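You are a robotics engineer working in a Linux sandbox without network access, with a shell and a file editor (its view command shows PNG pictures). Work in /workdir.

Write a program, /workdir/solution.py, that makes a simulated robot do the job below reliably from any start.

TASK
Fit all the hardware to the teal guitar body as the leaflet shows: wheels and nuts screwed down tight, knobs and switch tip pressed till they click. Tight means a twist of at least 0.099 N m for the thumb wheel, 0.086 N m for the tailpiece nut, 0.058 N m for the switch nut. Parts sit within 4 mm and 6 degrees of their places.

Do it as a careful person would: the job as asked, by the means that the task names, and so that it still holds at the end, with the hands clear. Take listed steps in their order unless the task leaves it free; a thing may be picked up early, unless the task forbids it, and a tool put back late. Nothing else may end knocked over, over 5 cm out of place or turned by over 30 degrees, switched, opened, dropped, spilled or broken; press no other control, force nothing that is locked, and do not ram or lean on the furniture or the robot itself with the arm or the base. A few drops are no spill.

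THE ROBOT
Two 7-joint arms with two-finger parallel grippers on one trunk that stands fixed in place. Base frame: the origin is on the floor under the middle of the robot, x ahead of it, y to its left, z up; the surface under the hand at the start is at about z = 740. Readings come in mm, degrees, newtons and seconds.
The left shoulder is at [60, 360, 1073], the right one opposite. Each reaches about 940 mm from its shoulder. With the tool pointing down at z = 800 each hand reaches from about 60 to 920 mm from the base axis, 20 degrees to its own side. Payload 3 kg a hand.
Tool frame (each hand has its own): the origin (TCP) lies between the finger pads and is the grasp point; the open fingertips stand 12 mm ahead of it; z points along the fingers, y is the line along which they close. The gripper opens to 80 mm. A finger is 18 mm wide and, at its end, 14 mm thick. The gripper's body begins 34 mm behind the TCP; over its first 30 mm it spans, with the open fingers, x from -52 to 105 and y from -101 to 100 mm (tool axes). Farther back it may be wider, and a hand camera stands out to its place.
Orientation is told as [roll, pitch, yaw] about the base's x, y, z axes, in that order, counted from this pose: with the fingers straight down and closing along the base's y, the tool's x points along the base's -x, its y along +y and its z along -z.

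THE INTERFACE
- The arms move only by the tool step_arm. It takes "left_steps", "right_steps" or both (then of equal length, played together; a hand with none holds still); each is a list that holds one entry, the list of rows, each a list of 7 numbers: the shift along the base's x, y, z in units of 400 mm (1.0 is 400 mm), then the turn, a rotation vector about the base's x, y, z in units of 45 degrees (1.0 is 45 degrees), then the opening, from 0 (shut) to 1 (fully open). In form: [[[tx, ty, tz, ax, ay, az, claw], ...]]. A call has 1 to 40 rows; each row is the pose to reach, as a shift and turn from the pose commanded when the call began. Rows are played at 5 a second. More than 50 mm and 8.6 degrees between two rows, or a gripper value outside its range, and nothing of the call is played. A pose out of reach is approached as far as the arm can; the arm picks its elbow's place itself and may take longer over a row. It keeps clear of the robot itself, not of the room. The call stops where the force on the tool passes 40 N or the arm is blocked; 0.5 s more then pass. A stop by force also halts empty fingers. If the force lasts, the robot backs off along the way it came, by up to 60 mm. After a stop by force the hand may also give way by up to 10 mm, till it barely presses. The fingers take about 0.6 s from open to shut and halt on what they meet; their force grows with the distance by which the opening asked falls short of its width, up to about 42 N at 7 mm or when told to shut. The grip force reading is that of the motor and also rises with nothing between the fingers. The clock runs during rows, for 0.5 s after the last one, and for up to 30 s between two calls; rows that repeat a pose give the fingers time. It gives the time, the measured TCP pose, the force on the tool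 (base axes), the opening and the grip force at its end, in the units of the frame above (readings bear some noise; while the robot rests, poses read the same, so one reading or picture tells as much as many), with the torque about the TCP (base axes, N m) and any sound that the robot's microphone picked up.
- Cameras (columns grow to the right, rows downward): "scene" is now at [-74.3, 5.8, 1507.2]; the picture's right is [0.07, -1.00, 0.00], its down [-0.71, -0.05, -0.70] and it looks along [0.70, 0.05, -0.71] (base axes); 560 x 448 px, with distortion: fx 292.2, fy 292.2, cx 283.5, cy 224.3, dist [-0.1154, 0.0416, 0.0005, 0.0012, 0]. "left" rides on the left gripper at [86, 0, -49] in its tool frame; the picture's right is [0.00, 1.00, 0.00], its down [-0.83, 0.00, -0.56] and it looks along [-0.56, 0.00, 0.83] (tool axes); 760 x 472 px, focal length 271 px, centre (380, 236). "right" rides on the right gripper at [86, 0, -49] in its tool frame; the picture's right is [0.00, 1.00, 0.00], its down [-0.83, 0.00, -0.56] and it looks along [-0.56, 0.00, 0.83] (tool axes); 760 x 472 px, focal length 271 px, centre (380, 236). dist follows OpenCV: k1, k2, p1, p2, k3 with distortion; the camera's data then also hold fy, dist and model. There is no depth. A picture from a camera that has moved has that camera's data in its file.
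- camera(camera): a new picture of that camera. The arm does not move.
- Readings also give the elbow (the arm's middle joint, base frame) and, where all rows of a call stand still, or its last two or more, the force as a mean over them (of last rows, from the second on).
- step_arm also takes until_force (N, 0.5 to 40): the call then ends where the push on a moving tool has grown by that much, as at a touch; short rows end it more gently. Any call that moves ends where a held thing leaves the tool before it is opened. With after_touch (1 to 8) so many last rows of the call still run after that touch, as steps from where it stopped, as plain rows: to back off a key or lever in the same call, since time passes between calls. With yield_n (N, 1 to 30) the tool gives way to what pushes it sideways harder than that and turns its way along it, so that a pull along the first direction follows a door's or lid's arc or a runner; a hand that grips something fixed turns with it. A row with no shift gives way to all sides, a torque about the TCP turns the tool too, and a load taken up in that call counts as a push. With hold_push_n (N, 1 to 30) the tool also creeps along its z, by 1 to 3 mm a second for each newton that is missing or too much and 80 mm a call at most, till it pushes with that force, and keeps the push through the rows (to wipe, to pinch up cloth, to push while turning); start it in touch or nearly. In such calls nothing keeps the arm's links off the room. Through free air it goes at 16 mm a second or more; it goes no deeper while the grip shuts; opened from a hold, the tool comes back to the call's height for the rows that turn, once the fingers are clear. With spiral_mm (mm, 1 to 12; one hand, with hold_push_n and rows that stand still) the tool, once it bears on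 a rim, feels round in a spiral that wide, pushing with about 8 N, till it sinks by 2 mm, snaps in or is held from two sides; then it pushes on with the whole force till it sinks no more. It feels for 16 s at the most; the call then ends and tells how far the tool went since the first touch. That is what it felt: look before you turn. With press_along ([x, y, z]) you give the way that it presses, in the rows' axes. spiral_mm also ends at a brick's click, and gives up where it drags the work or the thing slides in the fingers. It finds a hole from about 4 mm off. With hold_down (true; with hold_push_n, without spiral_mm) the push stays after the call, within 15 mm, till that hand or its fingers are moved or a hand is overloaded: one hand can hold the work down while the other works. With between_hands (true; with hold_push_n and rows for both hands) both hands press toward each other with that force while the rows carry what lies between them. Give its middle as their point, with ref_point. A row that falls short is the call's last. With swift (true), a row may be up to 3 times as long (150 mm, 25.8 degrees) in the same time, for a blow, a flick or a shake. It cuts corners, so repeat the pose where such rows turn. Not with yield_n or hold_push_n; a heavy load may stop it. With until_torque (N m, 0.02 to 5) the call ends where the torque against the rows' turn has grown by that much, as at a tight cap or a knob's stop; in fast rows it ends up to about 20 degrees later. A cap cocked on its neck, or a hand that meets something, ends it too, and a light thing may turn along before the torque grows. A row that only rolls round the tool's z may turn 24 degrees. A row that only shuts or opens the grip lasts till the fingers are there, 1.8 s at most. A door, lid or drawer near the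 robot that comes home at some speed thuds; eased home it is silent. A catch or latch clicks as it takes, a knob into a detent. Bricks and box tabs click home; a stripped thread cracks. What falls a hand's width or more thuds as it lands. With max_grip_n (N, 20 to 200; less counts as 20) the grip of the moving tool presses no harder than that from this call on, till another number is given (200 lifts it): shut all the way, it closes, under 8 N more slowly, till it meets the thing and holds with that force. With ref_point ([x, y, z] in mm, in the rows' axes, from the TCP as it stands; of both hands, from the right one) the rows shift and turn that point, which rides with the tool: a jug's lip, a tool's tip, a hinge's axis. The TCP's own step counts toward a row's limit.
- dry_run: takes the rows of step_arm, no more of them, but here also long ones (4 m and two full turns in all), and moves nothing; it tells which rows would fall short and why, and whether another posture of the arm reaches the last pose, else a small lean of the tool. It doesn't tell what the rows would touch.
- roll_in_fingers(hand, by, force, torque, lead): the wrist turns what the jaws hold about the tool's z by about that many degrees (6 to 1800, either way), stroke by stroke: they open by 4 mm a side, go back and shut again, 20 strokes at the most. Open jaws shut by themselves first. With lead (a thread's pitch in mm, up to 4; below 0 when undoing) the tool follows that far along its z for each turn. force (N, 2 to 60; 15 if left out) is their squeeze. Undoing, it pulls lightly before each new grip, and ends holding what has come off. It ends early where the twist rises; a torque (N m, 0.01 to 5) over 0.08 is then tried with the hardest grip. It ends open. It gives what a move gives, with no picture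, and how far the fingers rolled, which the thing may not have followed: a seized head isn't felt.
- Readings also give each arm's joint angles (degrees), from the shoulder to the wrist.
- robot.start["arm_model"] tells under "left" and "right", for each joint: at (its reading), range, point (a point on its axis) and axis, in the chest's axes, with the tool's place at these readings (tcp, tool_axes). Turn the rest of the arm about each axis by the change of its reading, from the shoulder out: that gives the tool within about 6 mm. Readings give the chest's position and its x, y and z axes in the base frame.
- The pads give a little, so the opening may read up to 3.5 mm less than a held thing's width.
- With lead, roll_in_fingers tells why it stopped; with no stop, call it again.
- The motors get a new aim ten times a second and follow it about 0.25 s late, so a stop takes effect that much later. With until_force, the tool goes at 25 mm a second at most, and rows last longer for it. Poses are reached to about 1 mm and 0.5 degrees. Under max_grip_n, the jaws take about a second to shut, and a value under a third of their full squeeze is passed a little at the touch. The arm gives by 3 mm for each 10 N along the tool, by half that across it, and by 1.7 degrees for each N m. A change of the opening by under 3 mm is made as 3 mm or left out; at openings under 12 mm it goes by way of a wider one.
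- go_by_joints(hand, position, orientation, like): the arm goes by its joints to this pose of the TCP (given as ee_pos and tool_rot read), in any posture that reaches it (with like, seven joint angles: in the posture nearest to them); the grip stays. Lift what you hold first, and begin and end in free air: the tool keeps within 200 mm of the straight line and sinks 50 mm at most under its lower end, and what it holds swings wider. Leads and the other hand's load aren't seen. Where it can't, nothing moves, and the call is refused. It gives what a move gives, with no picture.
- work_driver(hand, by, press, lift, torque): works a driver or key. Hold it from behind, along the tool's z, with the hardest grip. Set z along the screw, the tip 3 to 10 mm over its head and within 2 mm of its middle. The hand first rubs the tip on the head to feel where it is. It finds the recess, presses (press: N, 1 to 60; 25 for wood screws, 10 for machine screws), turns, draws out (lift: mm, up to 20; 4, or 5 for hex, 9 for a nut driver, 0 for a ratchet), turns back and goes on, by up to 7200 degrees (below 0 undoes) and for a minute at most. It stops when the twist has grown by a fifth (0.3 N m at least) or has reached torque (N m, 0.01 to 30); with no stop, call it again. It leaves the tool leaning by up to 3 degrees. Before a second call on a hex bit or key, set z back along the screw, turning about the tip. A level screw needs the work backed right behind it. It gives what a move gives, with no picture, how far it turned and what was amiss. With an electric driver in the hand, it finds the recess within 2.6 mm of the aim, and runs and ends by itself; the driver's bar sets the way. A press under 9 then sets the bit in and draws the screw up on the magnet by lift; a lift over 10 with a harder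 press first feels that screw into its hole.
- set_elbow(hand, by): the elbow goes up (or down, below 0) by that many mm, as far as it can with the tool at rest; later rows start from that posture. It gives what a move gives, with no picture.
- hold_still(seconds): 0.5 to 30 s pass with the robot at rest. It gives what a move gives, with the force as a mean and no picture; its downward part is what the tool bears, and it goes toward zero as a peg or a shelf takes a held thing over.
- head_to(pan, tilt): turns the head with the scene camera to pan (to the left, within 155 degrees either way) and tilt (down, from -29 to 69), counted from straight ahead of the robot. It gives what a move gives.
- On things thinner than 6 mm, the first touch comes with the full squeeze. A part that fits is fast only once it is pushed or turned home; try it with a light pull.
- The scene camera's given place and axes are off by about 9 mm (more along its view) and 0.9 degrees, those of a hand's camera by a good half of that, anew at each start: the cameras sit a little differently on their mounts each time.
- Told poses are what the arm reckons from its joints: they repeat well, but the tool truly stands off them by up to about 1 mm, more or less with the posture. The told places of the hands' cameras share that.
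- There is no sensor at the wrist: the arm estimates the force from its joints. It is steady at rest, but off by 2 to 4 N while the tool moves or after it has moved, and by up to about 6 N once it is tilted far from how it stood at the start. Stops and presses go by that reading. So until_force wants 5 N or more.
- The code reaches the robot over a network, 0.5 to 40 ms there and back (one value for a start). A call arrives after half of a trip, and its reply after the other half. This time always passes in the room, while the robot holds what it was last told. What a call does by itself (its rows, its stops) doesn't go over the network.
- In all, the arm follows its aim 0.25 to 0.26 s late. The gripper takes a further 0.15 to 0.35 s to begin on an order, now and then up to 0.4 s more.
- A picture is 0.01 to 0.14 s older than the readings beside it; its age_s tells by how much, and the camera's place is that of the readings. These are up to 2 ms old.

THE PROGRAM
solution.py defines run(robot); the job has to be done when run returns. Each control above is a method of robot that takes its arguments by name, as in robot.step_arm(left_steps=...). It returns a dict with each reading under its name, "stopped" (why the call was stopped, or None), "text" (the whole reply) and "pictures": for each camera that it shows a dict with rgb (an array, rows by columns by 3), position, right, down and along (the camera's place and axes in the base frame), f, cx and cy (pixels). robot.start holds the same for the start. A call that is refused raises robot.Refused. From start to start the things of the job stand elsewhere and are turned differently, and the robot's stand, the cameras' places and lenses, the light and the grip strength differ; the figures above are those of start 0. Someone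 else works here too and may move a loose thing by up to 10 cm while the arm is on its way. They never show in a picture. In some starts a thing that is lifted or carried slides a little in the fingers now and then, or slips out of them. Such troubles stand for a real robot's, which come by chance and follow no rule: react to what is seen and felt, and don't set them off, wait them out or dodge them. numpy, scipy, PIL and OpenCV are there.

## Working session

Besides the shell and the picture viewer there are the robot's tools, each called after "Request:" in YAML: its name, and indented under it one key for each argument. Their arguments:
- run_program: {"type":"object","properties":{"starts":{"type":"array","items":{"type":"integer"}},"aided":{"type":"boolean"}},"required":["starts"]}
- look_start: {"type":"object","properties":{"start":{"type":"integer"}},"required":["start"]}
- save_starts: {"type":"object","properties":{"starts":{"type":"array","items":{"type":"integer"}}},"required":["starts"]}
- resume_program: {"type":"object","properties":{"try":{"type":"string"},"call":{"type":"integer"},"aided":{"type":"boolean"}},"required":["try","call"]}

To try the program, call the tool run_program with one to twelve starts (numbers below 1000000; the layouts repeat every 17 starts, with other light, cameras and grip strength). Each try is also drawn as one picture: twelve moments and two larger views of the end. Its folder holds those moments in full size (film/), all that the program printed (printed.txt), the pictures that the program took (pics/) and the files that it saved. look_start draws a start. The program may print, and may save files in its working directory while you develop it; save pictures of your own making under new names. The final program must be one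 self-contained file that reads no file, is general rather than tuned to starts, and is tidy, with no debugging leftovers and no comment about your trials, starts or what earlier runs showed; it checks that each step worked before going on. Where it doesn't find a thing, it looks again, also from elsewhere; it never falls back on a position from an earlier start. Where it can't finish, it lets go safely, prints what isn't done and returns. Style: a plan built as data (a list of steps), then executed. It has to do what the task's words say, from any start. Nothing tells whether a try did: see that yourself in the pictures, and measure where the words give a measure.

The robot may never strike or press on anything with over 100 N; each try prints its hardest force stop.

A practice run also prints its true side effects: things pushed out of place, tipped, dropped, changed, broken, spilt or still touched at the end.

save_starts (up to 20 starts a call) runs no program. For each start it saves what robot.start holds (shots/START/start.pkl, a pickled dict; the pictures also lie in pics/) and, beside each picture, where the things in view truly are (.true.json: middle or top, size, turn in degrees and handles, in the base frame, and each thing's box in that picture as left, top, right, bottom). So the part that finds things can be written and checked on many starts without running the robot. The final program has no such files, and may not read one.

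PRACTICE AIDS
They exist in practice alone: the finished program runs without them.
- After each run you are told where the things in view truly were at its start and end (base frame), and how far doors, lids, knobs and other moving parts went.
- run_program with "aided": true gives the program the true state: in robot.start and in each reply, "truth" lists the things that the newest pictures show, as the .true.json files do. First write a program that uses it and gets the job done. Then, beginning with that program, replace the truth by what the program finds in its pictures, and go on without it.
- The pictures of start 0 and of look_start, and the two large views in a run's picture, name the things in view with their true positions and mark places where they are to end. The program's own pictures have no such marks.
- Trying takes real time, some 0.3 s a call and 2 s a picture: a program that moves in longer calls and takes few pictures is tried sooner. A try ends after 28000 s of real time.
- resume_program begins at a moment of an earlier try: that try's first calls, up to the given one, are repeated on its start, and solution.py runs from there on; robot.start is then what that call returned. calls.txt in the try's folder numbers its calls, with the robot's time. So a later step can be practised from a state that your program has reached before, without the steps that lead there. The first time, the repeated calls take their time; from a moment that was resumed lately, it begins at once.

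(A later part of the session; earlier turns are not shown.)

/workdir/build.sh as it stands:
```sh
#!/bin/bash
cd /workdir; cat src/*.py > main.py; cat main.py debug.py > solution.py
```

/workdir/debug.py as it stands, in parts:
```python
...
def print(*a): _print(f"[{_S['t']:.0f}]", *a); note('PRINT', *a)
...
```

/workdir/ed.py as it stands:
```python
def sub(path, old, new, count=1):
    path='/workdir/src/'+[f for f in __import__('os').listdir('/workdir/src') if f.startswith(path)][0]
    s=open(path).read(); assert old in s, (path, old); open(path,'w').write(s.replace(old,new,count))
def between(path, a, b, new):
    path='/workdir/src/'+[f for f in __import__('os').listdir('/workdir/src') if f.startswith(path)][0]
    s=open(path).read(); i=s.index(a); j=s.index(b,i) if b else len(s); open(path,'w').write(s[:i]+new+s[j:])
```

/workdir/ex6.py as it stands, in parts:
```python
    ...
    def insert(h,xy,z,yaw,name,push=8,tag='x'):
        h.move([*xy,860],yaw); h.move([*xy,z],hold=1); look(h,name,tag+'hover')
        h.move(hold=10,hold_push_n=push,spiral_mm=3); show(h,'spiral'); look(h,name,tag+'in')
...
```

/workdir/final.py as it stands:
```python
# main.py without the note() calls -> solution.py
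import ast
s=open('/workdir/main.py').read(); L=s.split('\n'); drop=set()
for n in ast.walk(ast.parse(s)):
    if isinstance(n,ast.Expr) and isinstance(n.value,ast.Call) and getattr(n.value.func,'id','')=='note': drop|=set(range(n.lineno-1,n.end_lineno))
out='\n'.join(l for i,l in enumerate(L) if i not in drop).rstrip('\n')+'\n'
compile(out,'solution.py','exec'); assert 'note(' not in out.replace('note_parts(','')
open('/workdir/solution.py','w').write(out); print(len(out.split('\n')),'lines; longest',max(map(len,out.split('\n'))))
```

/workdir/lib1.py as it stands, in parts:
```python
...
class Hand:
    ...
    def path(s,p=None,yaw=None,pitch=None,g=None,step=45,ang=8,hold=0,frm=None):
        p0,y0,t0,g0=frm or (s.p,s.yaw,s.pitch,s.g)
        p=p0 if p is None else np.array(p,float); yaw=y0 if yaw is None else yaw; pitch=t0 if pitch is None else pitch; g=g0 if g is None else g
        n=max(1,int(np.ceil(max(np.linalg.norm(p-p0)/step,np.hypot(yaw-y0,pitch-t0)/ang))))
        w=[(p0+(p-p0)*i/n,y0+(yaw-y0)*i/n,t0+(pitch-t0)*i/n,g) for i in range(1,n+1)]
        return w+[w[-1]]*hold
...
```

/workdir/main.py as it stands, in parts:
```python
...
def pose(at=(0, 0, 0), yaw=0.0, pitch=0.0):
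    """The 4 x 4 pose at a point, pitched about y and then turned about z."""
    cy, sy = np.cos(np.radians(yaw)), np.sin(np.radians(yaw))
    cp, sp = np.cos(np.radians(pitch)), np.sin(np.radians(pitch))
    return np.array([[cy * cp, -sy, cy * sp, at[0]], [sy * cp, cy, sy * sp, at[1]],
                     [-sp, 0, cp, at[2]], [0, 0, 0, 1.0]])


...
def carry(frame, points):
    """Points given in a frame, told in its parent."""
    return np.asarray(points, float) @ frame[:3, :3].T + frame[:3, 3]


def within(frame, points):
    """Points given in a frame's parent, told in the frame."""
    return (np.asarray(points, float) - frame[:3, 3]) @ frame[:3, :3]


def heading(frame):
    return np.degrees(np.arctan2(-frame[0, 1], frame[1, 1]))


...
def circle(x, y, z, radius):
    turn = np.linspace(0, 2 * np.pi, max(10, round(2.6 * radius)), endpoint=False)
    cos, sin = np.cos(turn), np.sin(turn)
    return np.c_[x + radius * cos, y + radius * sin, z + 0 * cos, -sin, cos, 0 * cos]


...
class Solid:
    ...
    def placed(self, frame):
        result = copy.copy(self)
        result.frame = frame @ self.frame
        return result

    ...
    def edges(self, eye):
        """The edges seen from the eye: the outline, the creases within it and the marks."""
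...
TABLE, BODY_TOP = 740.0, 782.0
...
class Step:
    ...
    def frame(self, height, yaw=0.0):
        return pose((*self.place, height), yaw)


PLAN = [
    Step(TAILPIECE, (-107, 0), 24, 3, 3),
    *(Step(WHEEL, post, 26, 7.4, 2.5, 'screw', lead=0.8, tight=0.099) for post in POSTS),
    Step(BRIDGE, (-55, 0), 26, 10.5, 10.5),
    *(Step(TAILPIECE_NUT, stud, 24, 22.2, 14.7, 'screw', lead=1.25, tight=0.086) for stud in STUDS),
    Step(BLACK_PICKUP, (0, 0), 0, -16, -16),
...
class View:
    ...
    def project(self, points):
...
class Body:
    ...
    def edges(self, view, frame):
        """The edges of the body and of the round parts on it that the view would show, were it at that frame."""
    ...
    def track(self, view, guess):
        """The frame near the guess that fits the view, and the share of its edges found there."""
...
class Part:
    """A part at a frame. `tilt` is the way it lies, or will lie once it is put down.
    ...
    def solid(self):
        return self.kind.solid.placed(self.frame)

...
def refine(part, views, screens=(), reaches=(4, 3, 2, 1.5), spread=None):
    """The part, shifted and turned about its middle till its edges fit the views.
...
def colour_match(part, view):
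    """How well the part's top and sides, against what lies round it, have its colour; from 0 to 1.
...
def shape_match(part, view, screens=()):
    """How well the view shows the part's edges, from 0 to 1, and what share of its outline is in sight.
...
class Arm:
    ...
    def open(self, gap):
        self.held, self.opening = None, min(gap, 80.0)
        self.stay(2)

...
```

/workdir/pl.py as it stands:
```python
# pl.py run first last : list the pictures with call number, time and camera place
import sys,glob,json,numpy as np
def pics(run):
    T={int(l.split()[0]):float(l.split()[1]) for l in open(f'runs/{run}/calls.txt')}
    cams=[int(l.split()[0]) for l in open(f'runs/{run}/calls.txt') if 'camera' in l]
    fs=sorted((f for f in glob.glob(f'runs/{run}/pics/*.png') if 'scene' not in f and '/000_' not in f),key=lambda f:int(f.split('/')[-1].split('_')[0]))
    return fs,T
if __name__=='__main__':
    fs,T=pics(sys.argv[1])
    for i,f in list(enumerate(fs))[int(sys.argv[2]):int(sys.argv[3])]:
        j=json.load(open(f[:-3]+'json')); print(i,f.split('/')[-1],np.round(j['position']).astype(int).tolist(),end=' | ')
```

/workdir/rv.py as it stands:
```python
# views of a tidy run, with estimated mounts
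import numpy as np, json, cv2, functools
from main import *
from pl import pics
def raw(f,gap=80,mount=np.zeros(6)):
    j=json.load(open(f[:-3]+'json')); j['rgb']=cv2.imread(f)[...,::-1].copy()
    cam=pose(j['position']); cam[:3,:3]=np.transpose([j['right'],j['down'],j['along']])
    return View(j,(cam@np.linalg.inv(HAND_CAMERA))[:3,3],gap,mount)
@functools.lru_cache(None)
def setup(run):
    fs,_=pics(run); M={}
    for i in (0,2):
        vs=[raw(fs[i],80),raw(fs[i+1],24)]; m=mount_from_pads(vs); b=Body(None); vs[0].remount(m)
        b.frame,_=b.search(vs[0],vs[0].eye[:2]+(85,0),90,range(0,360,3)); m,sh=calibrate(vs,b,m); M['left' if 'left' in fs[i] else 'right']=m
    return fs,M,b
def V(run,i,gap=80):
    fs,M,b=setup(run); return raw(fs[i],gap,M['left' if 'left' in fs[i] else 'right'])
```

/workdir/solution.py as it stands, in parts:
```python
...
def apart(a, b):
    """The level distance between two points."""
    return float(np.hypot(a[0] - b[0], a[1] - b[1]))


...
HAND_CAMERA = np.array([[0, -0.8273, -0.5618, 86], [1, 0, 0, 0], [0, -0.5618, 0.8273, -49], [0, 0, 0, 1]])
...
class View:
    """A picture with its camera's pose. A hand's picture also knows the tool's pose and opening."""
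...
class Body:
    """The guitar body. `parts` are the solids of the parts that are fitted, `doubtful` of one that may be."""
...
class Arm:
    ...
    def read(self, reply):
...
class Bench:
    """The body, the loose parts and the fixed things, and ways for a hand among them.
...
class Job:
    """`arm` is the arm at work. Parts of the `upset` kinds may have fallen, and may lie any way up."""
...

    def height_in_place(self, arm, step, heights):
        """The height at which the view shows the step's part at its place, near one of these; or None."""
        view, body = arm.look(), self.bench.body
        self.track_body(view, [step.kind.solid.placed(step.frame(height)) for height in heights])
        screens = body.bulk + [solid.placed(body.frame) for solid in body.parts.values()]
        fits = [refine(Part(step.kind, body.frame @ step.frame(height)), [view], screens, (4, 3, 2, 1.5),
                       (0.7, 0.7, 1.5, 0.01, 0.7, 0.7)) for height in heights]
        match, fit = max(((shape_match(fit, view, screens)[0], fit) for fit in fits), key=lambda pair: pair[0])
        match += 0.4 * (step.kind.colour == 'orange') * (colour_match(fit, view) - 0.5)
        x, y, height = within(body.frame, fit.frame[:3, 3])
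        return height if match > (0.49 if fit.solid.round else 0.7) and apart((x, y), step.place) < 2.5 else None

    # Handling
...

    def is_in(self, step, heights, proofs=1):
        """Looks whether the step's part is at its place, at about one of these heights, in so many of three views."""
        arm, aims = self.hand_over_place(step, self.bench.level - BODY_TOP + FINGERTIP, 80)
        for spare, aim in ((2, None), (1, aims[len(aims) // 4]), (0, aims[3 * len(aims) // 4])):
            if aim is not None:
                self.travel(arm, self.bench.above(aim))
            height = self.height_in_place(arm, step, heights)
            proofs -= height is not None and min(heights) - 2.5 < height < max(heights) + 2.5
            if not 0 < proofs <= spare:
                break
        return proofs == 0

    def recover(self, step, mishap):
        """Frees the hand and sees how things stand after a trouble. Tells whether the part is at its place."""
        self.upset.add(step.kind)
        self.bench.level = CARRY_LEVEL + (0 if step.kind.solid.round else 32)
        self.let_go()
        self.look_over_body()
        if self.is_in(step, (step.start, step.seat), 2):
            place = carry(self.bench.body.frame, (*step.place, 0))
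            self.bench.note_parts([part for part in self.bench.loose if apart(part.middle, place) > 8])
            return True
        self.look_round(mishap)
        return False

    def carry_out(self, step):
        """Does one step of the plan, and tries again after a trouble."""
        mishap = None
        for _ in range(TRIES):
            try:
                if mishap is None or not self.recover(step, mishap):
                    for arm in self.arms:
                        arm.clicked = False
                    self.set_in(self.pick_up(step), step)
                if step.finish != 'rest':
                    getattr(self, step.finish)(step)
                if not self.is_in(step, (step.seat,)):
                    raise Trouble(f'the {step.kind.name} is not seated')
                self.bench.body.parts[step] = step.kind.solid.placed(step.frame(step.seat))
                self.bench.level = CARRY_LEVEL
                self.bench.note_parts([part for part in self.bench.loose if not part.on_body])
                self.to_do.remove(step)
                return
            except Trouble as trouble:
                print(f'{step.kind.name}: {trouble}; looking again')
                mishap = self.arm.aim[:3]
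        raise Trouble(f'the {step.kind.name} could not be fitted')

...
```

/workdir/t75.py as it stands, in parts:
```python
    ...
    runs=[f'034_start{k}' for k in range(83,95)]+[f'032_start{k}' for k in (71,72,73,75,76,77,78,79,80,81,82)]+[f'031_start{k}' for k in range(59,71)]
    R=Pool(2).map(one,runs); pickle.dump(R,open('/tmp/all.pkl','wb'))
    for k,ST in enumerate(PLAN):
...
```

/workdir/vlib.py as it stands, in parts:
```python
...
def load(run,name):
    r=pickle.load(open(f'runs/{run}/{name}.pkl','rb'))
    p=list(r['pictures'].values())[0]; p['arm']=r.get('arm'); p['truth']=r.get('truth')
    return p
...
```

```bash
cd /workdir && cat > t76.py <<'E'
from rv import *
tiles=[]
for run,i,k,hs in (('034_start87',92,16,(4.5,8.5)),('034_start87',93,16,(3,)),('034_start87',64,12,(16.5,)),('034_start88',117,16,(4.5,8.5)),('034_start90',61,12,(23.5,27.5)),('031_start63',61,12,(23.5,27.5)),('031_start60',60,12,(23.5,27.5)),('032_start82',58,12,(23.5,27.5)),('032_start80',22,1,(2.5,)),('032_start73',None,7,(-16,))):
    fs,M,b=setup(run); ST=PLAN[k]; F=b.frame.copy(); b.parts.clear()
    if i is None:
        import pickle; i=dict(pickle.load(open('/tmp/all.pkl','rb')))[run][k][-1][0]
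    for st in PLAN[:k]: b.parts[st]=st.kind.solid.placed(st.frame(st.seat))
    v=V(run,i,50 if len(hs)>1 else 80)
    b.doubtful=[ST.kind.solid.placed(ST.frame(h)) for h in hs]
    for _ in range(2): b.frame,sh=b.track(v,pose((*b.frame[:2,3],BODY_TOP),heading(b.frame)))
    screens=b.bulk+[s.placed(b.frame) for s in b.parts.values()]; r=[]
    for h in hs:
        fit=refine(Part(ST.kind,b.frame@ST.frame(h)),[v],screens,(4,3,2,1.5),(0.7,0.7,1.5,0.01,0.7,0.7))
        r.append((shape_match(fit,v,screens)[0]+0.4*(ST.kind.colour=='orange')*(colour_match(fit,v)-0.5),fit))
    m,fit=max(r,key=lambda p:p[0]); print(run,i,ST.kind.name,[round(x[0],2) for x in r],(within(b.frame,fit.frame[:3,3])-(*ST.place,0)).round(1),round(sh,2))
    u,w=v.project(carry(fit.frame,(0,0,ST.kind.solid.height/2))); S=90 if ST.kind.solid.round else 220; Z=360/S
    t=cv2.resize(cv2.getRectSubPix(cv2.imread(fs[i]),(S,S),(float(u),float(w))),(360,360),interpolation=cv2.INTER_CUBIC)
    for e in fit.edges(v,screens):
        for p in (v.project(e[:,:3]) if len(e) else ()): cv2.circle(t,(int((p[0]-u)*Z+180),int((p[1]-w)*Z+180)),1,(0,0,255),-1)
    cv2.putText(t,f'{run[-2:]}#{i} {m:.2f}',(3,18),0,0.6,(0,255,255),2); tiles.append(t); b.frame=F
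cv2.imwrite('v/m.png',np.vstack([np.hstack(tiles[:5]),np.hstack(tiles[5:])]))
E
python3 t76.py
```

```text
034_start87 92 black knob [np.float64(0.5), np.float64(0.25)] [1.5 0.3 2.8] 0.72
034_start87 93 black knob [np.float64(0.41)] [1.4 0.6 1.5] 0.72
034_start87 64 switch tip [np.float64(0.39)] [ 0.  -0.1 16.5] 0.79
034_start88 117 black knob [np.float64(0.58), np.float64(0.35)] [0.7 0.1 4.2] 0.78
034_start90 61 switch tip [np.float64(0.46), np.float64(0.64)] [-0.3 -0.2 26.5] 0.86
031_start63 61 switch tip [np.float64(0.36), np.float64(0.58)] [-0.1 -0.6 26.3] 0.83
031_start60 60 switch tip [np.float64(0.79), np.float64(0.53)] [-0.5 -0.5 24.7] 0.85
032_start82 58 switch tip [np.float64(0.45), np.float64(0.55)] [-0.1 -0.1 25.8] 0.83
032_start80 22 thumb wheel [np.float64(0.5)] [-0.1 -0.   3.1] 0.85
032_start73 37 gold pickup [np.float64(0.71)] [  0.3   0.5 -15.5] 0.72
```

View /workdir/v/m.png

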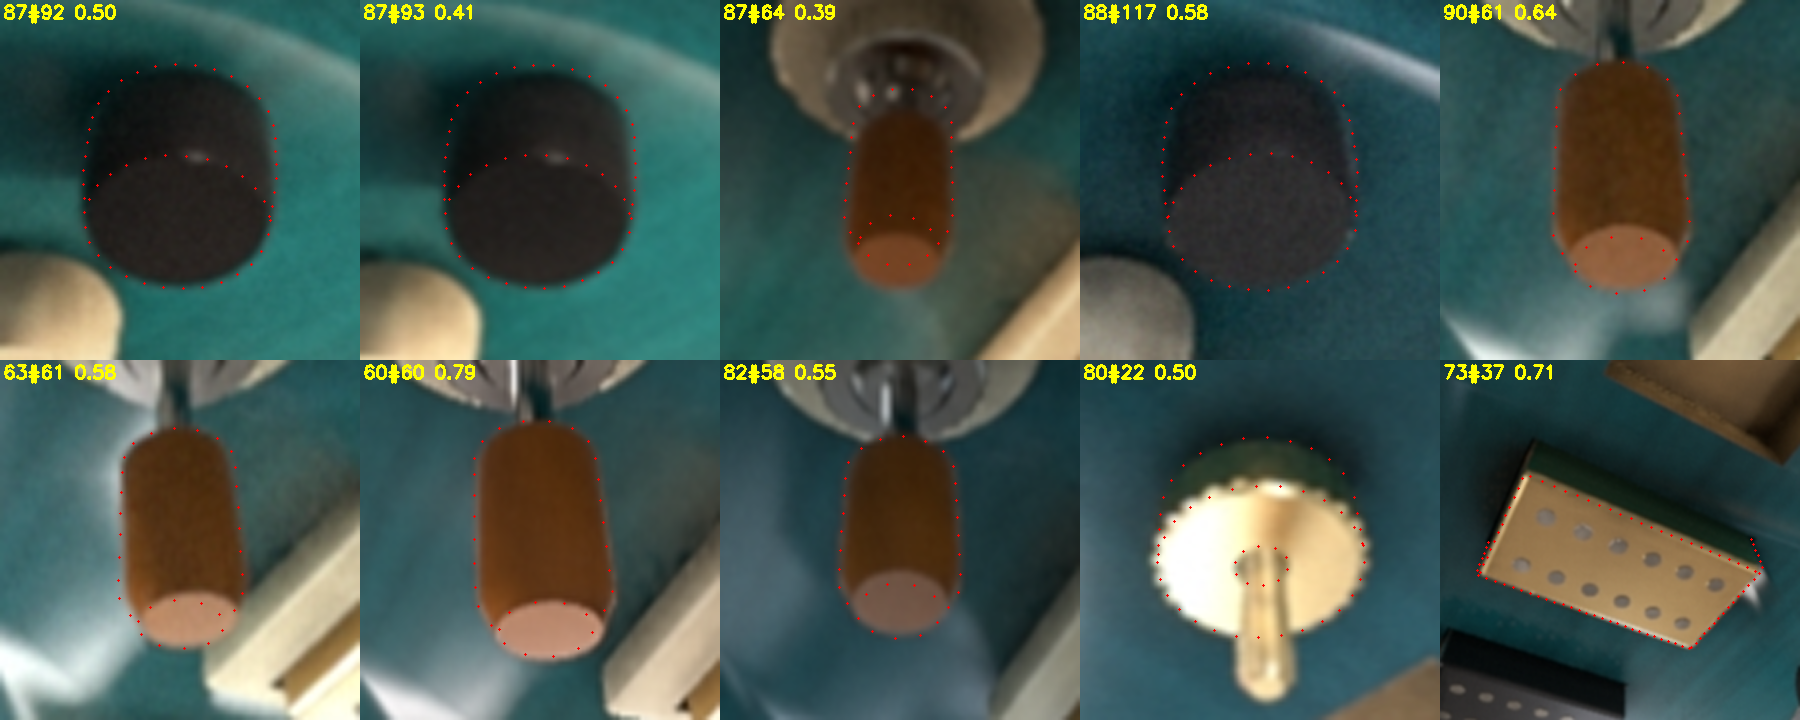

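```bash
cd /workdir && cat > /tmp/e.py <<'E'
import sys; sys.path.insert(0,'/workdir')
from ed import *
sub('70','''    def height_in_place(self, arm, step, heights):
        """The height at which the view shows the step's part at its place, near one of these; or None."""
''','''    def height_in_place(self, arm, step, heights, in_doubt=False):
        """The height at which the view shows the step's part at its place, near one of these; or None.

        A part that has just been felt to go in need not show as clearly as one that is in doubt.
        """
''')
sub('70','''        return height if match > (0.49 if fit.solid.round else 0.7) and apart((x, y), step.place) < 2.5 else None
''','''        least = (0.39 if fit.solid.round else 0.6) + 0.1 * in_doubt
        return height if match > least and apart((x, y), step.place) < 2.5 else None
''')
sub('70','''    def is_in(self, step, heights, proofs=1):
        """Looks whether the step's part is at its place, at about one of these heights, in so many of three views."""
''','''    def is_in(self, step, in_doubt=False):
        """Whether one of three views shows the step's part seated; in doubt, whether two show it at least set in."""
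        proofs, highest = (2, step.start) if in_doubt else (1, step.seat)
        heights = {step.seat, step.start if step.start > step.seat + 4 else highest}
''')
sub('70','''            height = self.height_in_place(arm, step, heights)
            proofs -= height is not None and min(heights) - 2.5 < height < max(heights) + 2.5
''','''            height = self.height_in_place(arm, step, heights, in_doubt)
            proofs -= height is not None and step.seat - 2.5 < height < highest + 2.5
''')
sub('70','if self.is_in(step, (step.start, step.seat), 2):','if self.is_in(step, in_doubt=True):')
sub('70','if not self.is_in(step, (step.seat,)):','if not self.is_in(step):')
E
python3 /tmp/e.py && ./build.sh && python3 final.py && diff solution_034.py solution.py; grep -n "is_in(\|height_in_place(" solution.py; python3 -c "import ast;ast.parse(open('solution.py').read())"; python3 -m pyflakes solution.py 2>&1 | head; awk 'length>130' solution.py | wc -l
```

```text
2107 lines; longest 125
1799,1800c1799,1803
<     def height_in_place(self, arm, step, heights):
<         """The height at which the view shows the step's part at its place, near one of these; or None."""
---
>     def height_in_place(self, arm, step, heights, in_doubt=False):
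>         """The height at which the view shows the step's part at its place, near one of these; or None.
> 
>         A part that has just been felt to go in need not show as clearly as one that is in doubt.
>         """
1809c1812,1813
<         return height if match > (0.49 if fit.solid.round else 0.7) and apart((x, y), step.place) < 2.5 else None
---
>         least = (0.39 if fit.solid.round else 0.6) + 0.1 * in_doubt
>         return height if match > least and apart((x, y), step.place) < 2.5 else None
2027,2028c2031,2034
<     def is_in(self, step, heights, proofs=1):
<         """Looks whether the step's part is at its place, at about one of these heights, in so many of three views."""
---
>     def is_in(self, step, in_doubt=False):
>         """Whether one of three views shows the step's part seated; in doubt, whether two show it at least set in."""
>         proofs, highest = (2, step.start) if in_doubt else (1, step.seat)
>         heights = {step.seat, step.start if step.start > step.seat + 4 else highest}
2033,2034c2039,2040
<             height = self.height_in_place(arm, step, heights)
<             proofs -= height is not None and min(heights) - 2.5 < height < max(heights) + 2.5
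---
>             height = self.height_in_place(arm, step, heights, in_doubt)
>             proofs -= height is not None and step.seat - 2.5 < height < highest + 2.5
2045c2051
<         if self.is_in(step, (step.start, step.seat), 2):
---
>         if self.is_in(step, in_doubt=True):
2063c2069
<                 if not self.is_in(step, (step.seat,)):
---
>                 if not self.is_in(step):
1799:    def height_in_place(self, arm, step, heights, in_doubt=False):
1963:        height = self.height_in_place(arm, step, (step.start, step.seat))
2017:        height = self.height_in_place(arm, step, (step.start, step.start + 4))
2031:    def is_in(self, step, in_doubt=False):
2039:            height = self.height_in_place(arm, step, heights, in_doubt)
2051:        if self.is_in(step, in_doubt=True):
2069:                if not self.is_in(step):
python3.13: No module named pyflakes
0
```

```bash
cd /workdir && cat > t77.py <<'E'
from rv import *
import solution as S, types
def check(run,idx,k,want,doubt=False):
    fs,M,b0=setup(run); ST=S.PLAN[k]
    job=S.Job.__new__(S.Job); job.bench=S.Bench(); b=job.bench.body=S.Body(None); b.frame=b0.frame.copy()
    for st in S.PLAN[:k]: b.parts[st]=st.kind.solid.placed(st.frame(st.seat))
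    def view(i):
        j=json.load(open(fs[i][:-3]+'json')); j['rgb']=cv2.imread(fs[i])[...,::-1].copy()
        cam=pose(j['position']); cam[:3,:3]=np.transpose([j['right'],j['down'],j['along']])
        return S.View(j,(cam@np.linalg.inv(HAND_CAMERA))[:3,3],80,M['left' if 'left' in fs[i] else 'right'])
    it=iter((idx*3)[:3]); arm=types.SimpleNamespace(look=lambda: view(next(it)))
    job.hand_over_place=lambda *a:(arm,[0,0,0,0]); job.travel=lambda *a:None; job.bench.above=lambda a:a
    got=job.is_in(ST,doubt); print(run,idx,ST.kind.name,'doubt' if doubt else '',got,'OK' if got==want else 'WRONG')
check('034_start86',[79],11,True); check('034_start86',[86],11,True); check('034_start86',[76],11,False)
check('034_start92',[52],11,False); check('034_start92',[52],11,True,True); check('032_start79',[48],11,False,True)
check('034_start87',[93],16,True); check('034_start87',[91],16,False); check('032_start80',[22],1,True); check('032_start80',[21],1,False)
check('032_start80',[67],12,False); check('034_start85',[68],12,False); check('034_start85',[69],12,True); check('032_start73',[37],7,True)
check('034_start83',[29],4,False); check('034_start83',[30],4,True); check('034_start83',[28],4,False)
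E
python3 t77.py; cp solution.py solution_035.py; rm -rf src_035; cp -r src src_035
```

```text
034_start86 [79] switch nut  True OK
034_start86 [86] switch nut  True OK
034_start86 [76] switch nut  False OK
034_start92 [52] switch nut  False OK
034_start92 [52] switch nut doubt True OK
032_start79 [48] switch nut doubt False OK
034_start87 [93] black knob  True OK
034_start87 [91] black knob  False OK
032_start80 [22] thumb wheel  True OK
032_start80 [21] thumb wheel  False OK
032_start80 [67] switch tip  False OK
034_start85 [68] switch tip  False OK
034_start85 [69] switch tip  True OK
032_start73 [37] gold pickup  True OK
034_start83 [29] tailpiece nut  False OK
034_start83 [30] tailpiece nut  True OK
034_start83 [28] tailpiece nut  False OK
```

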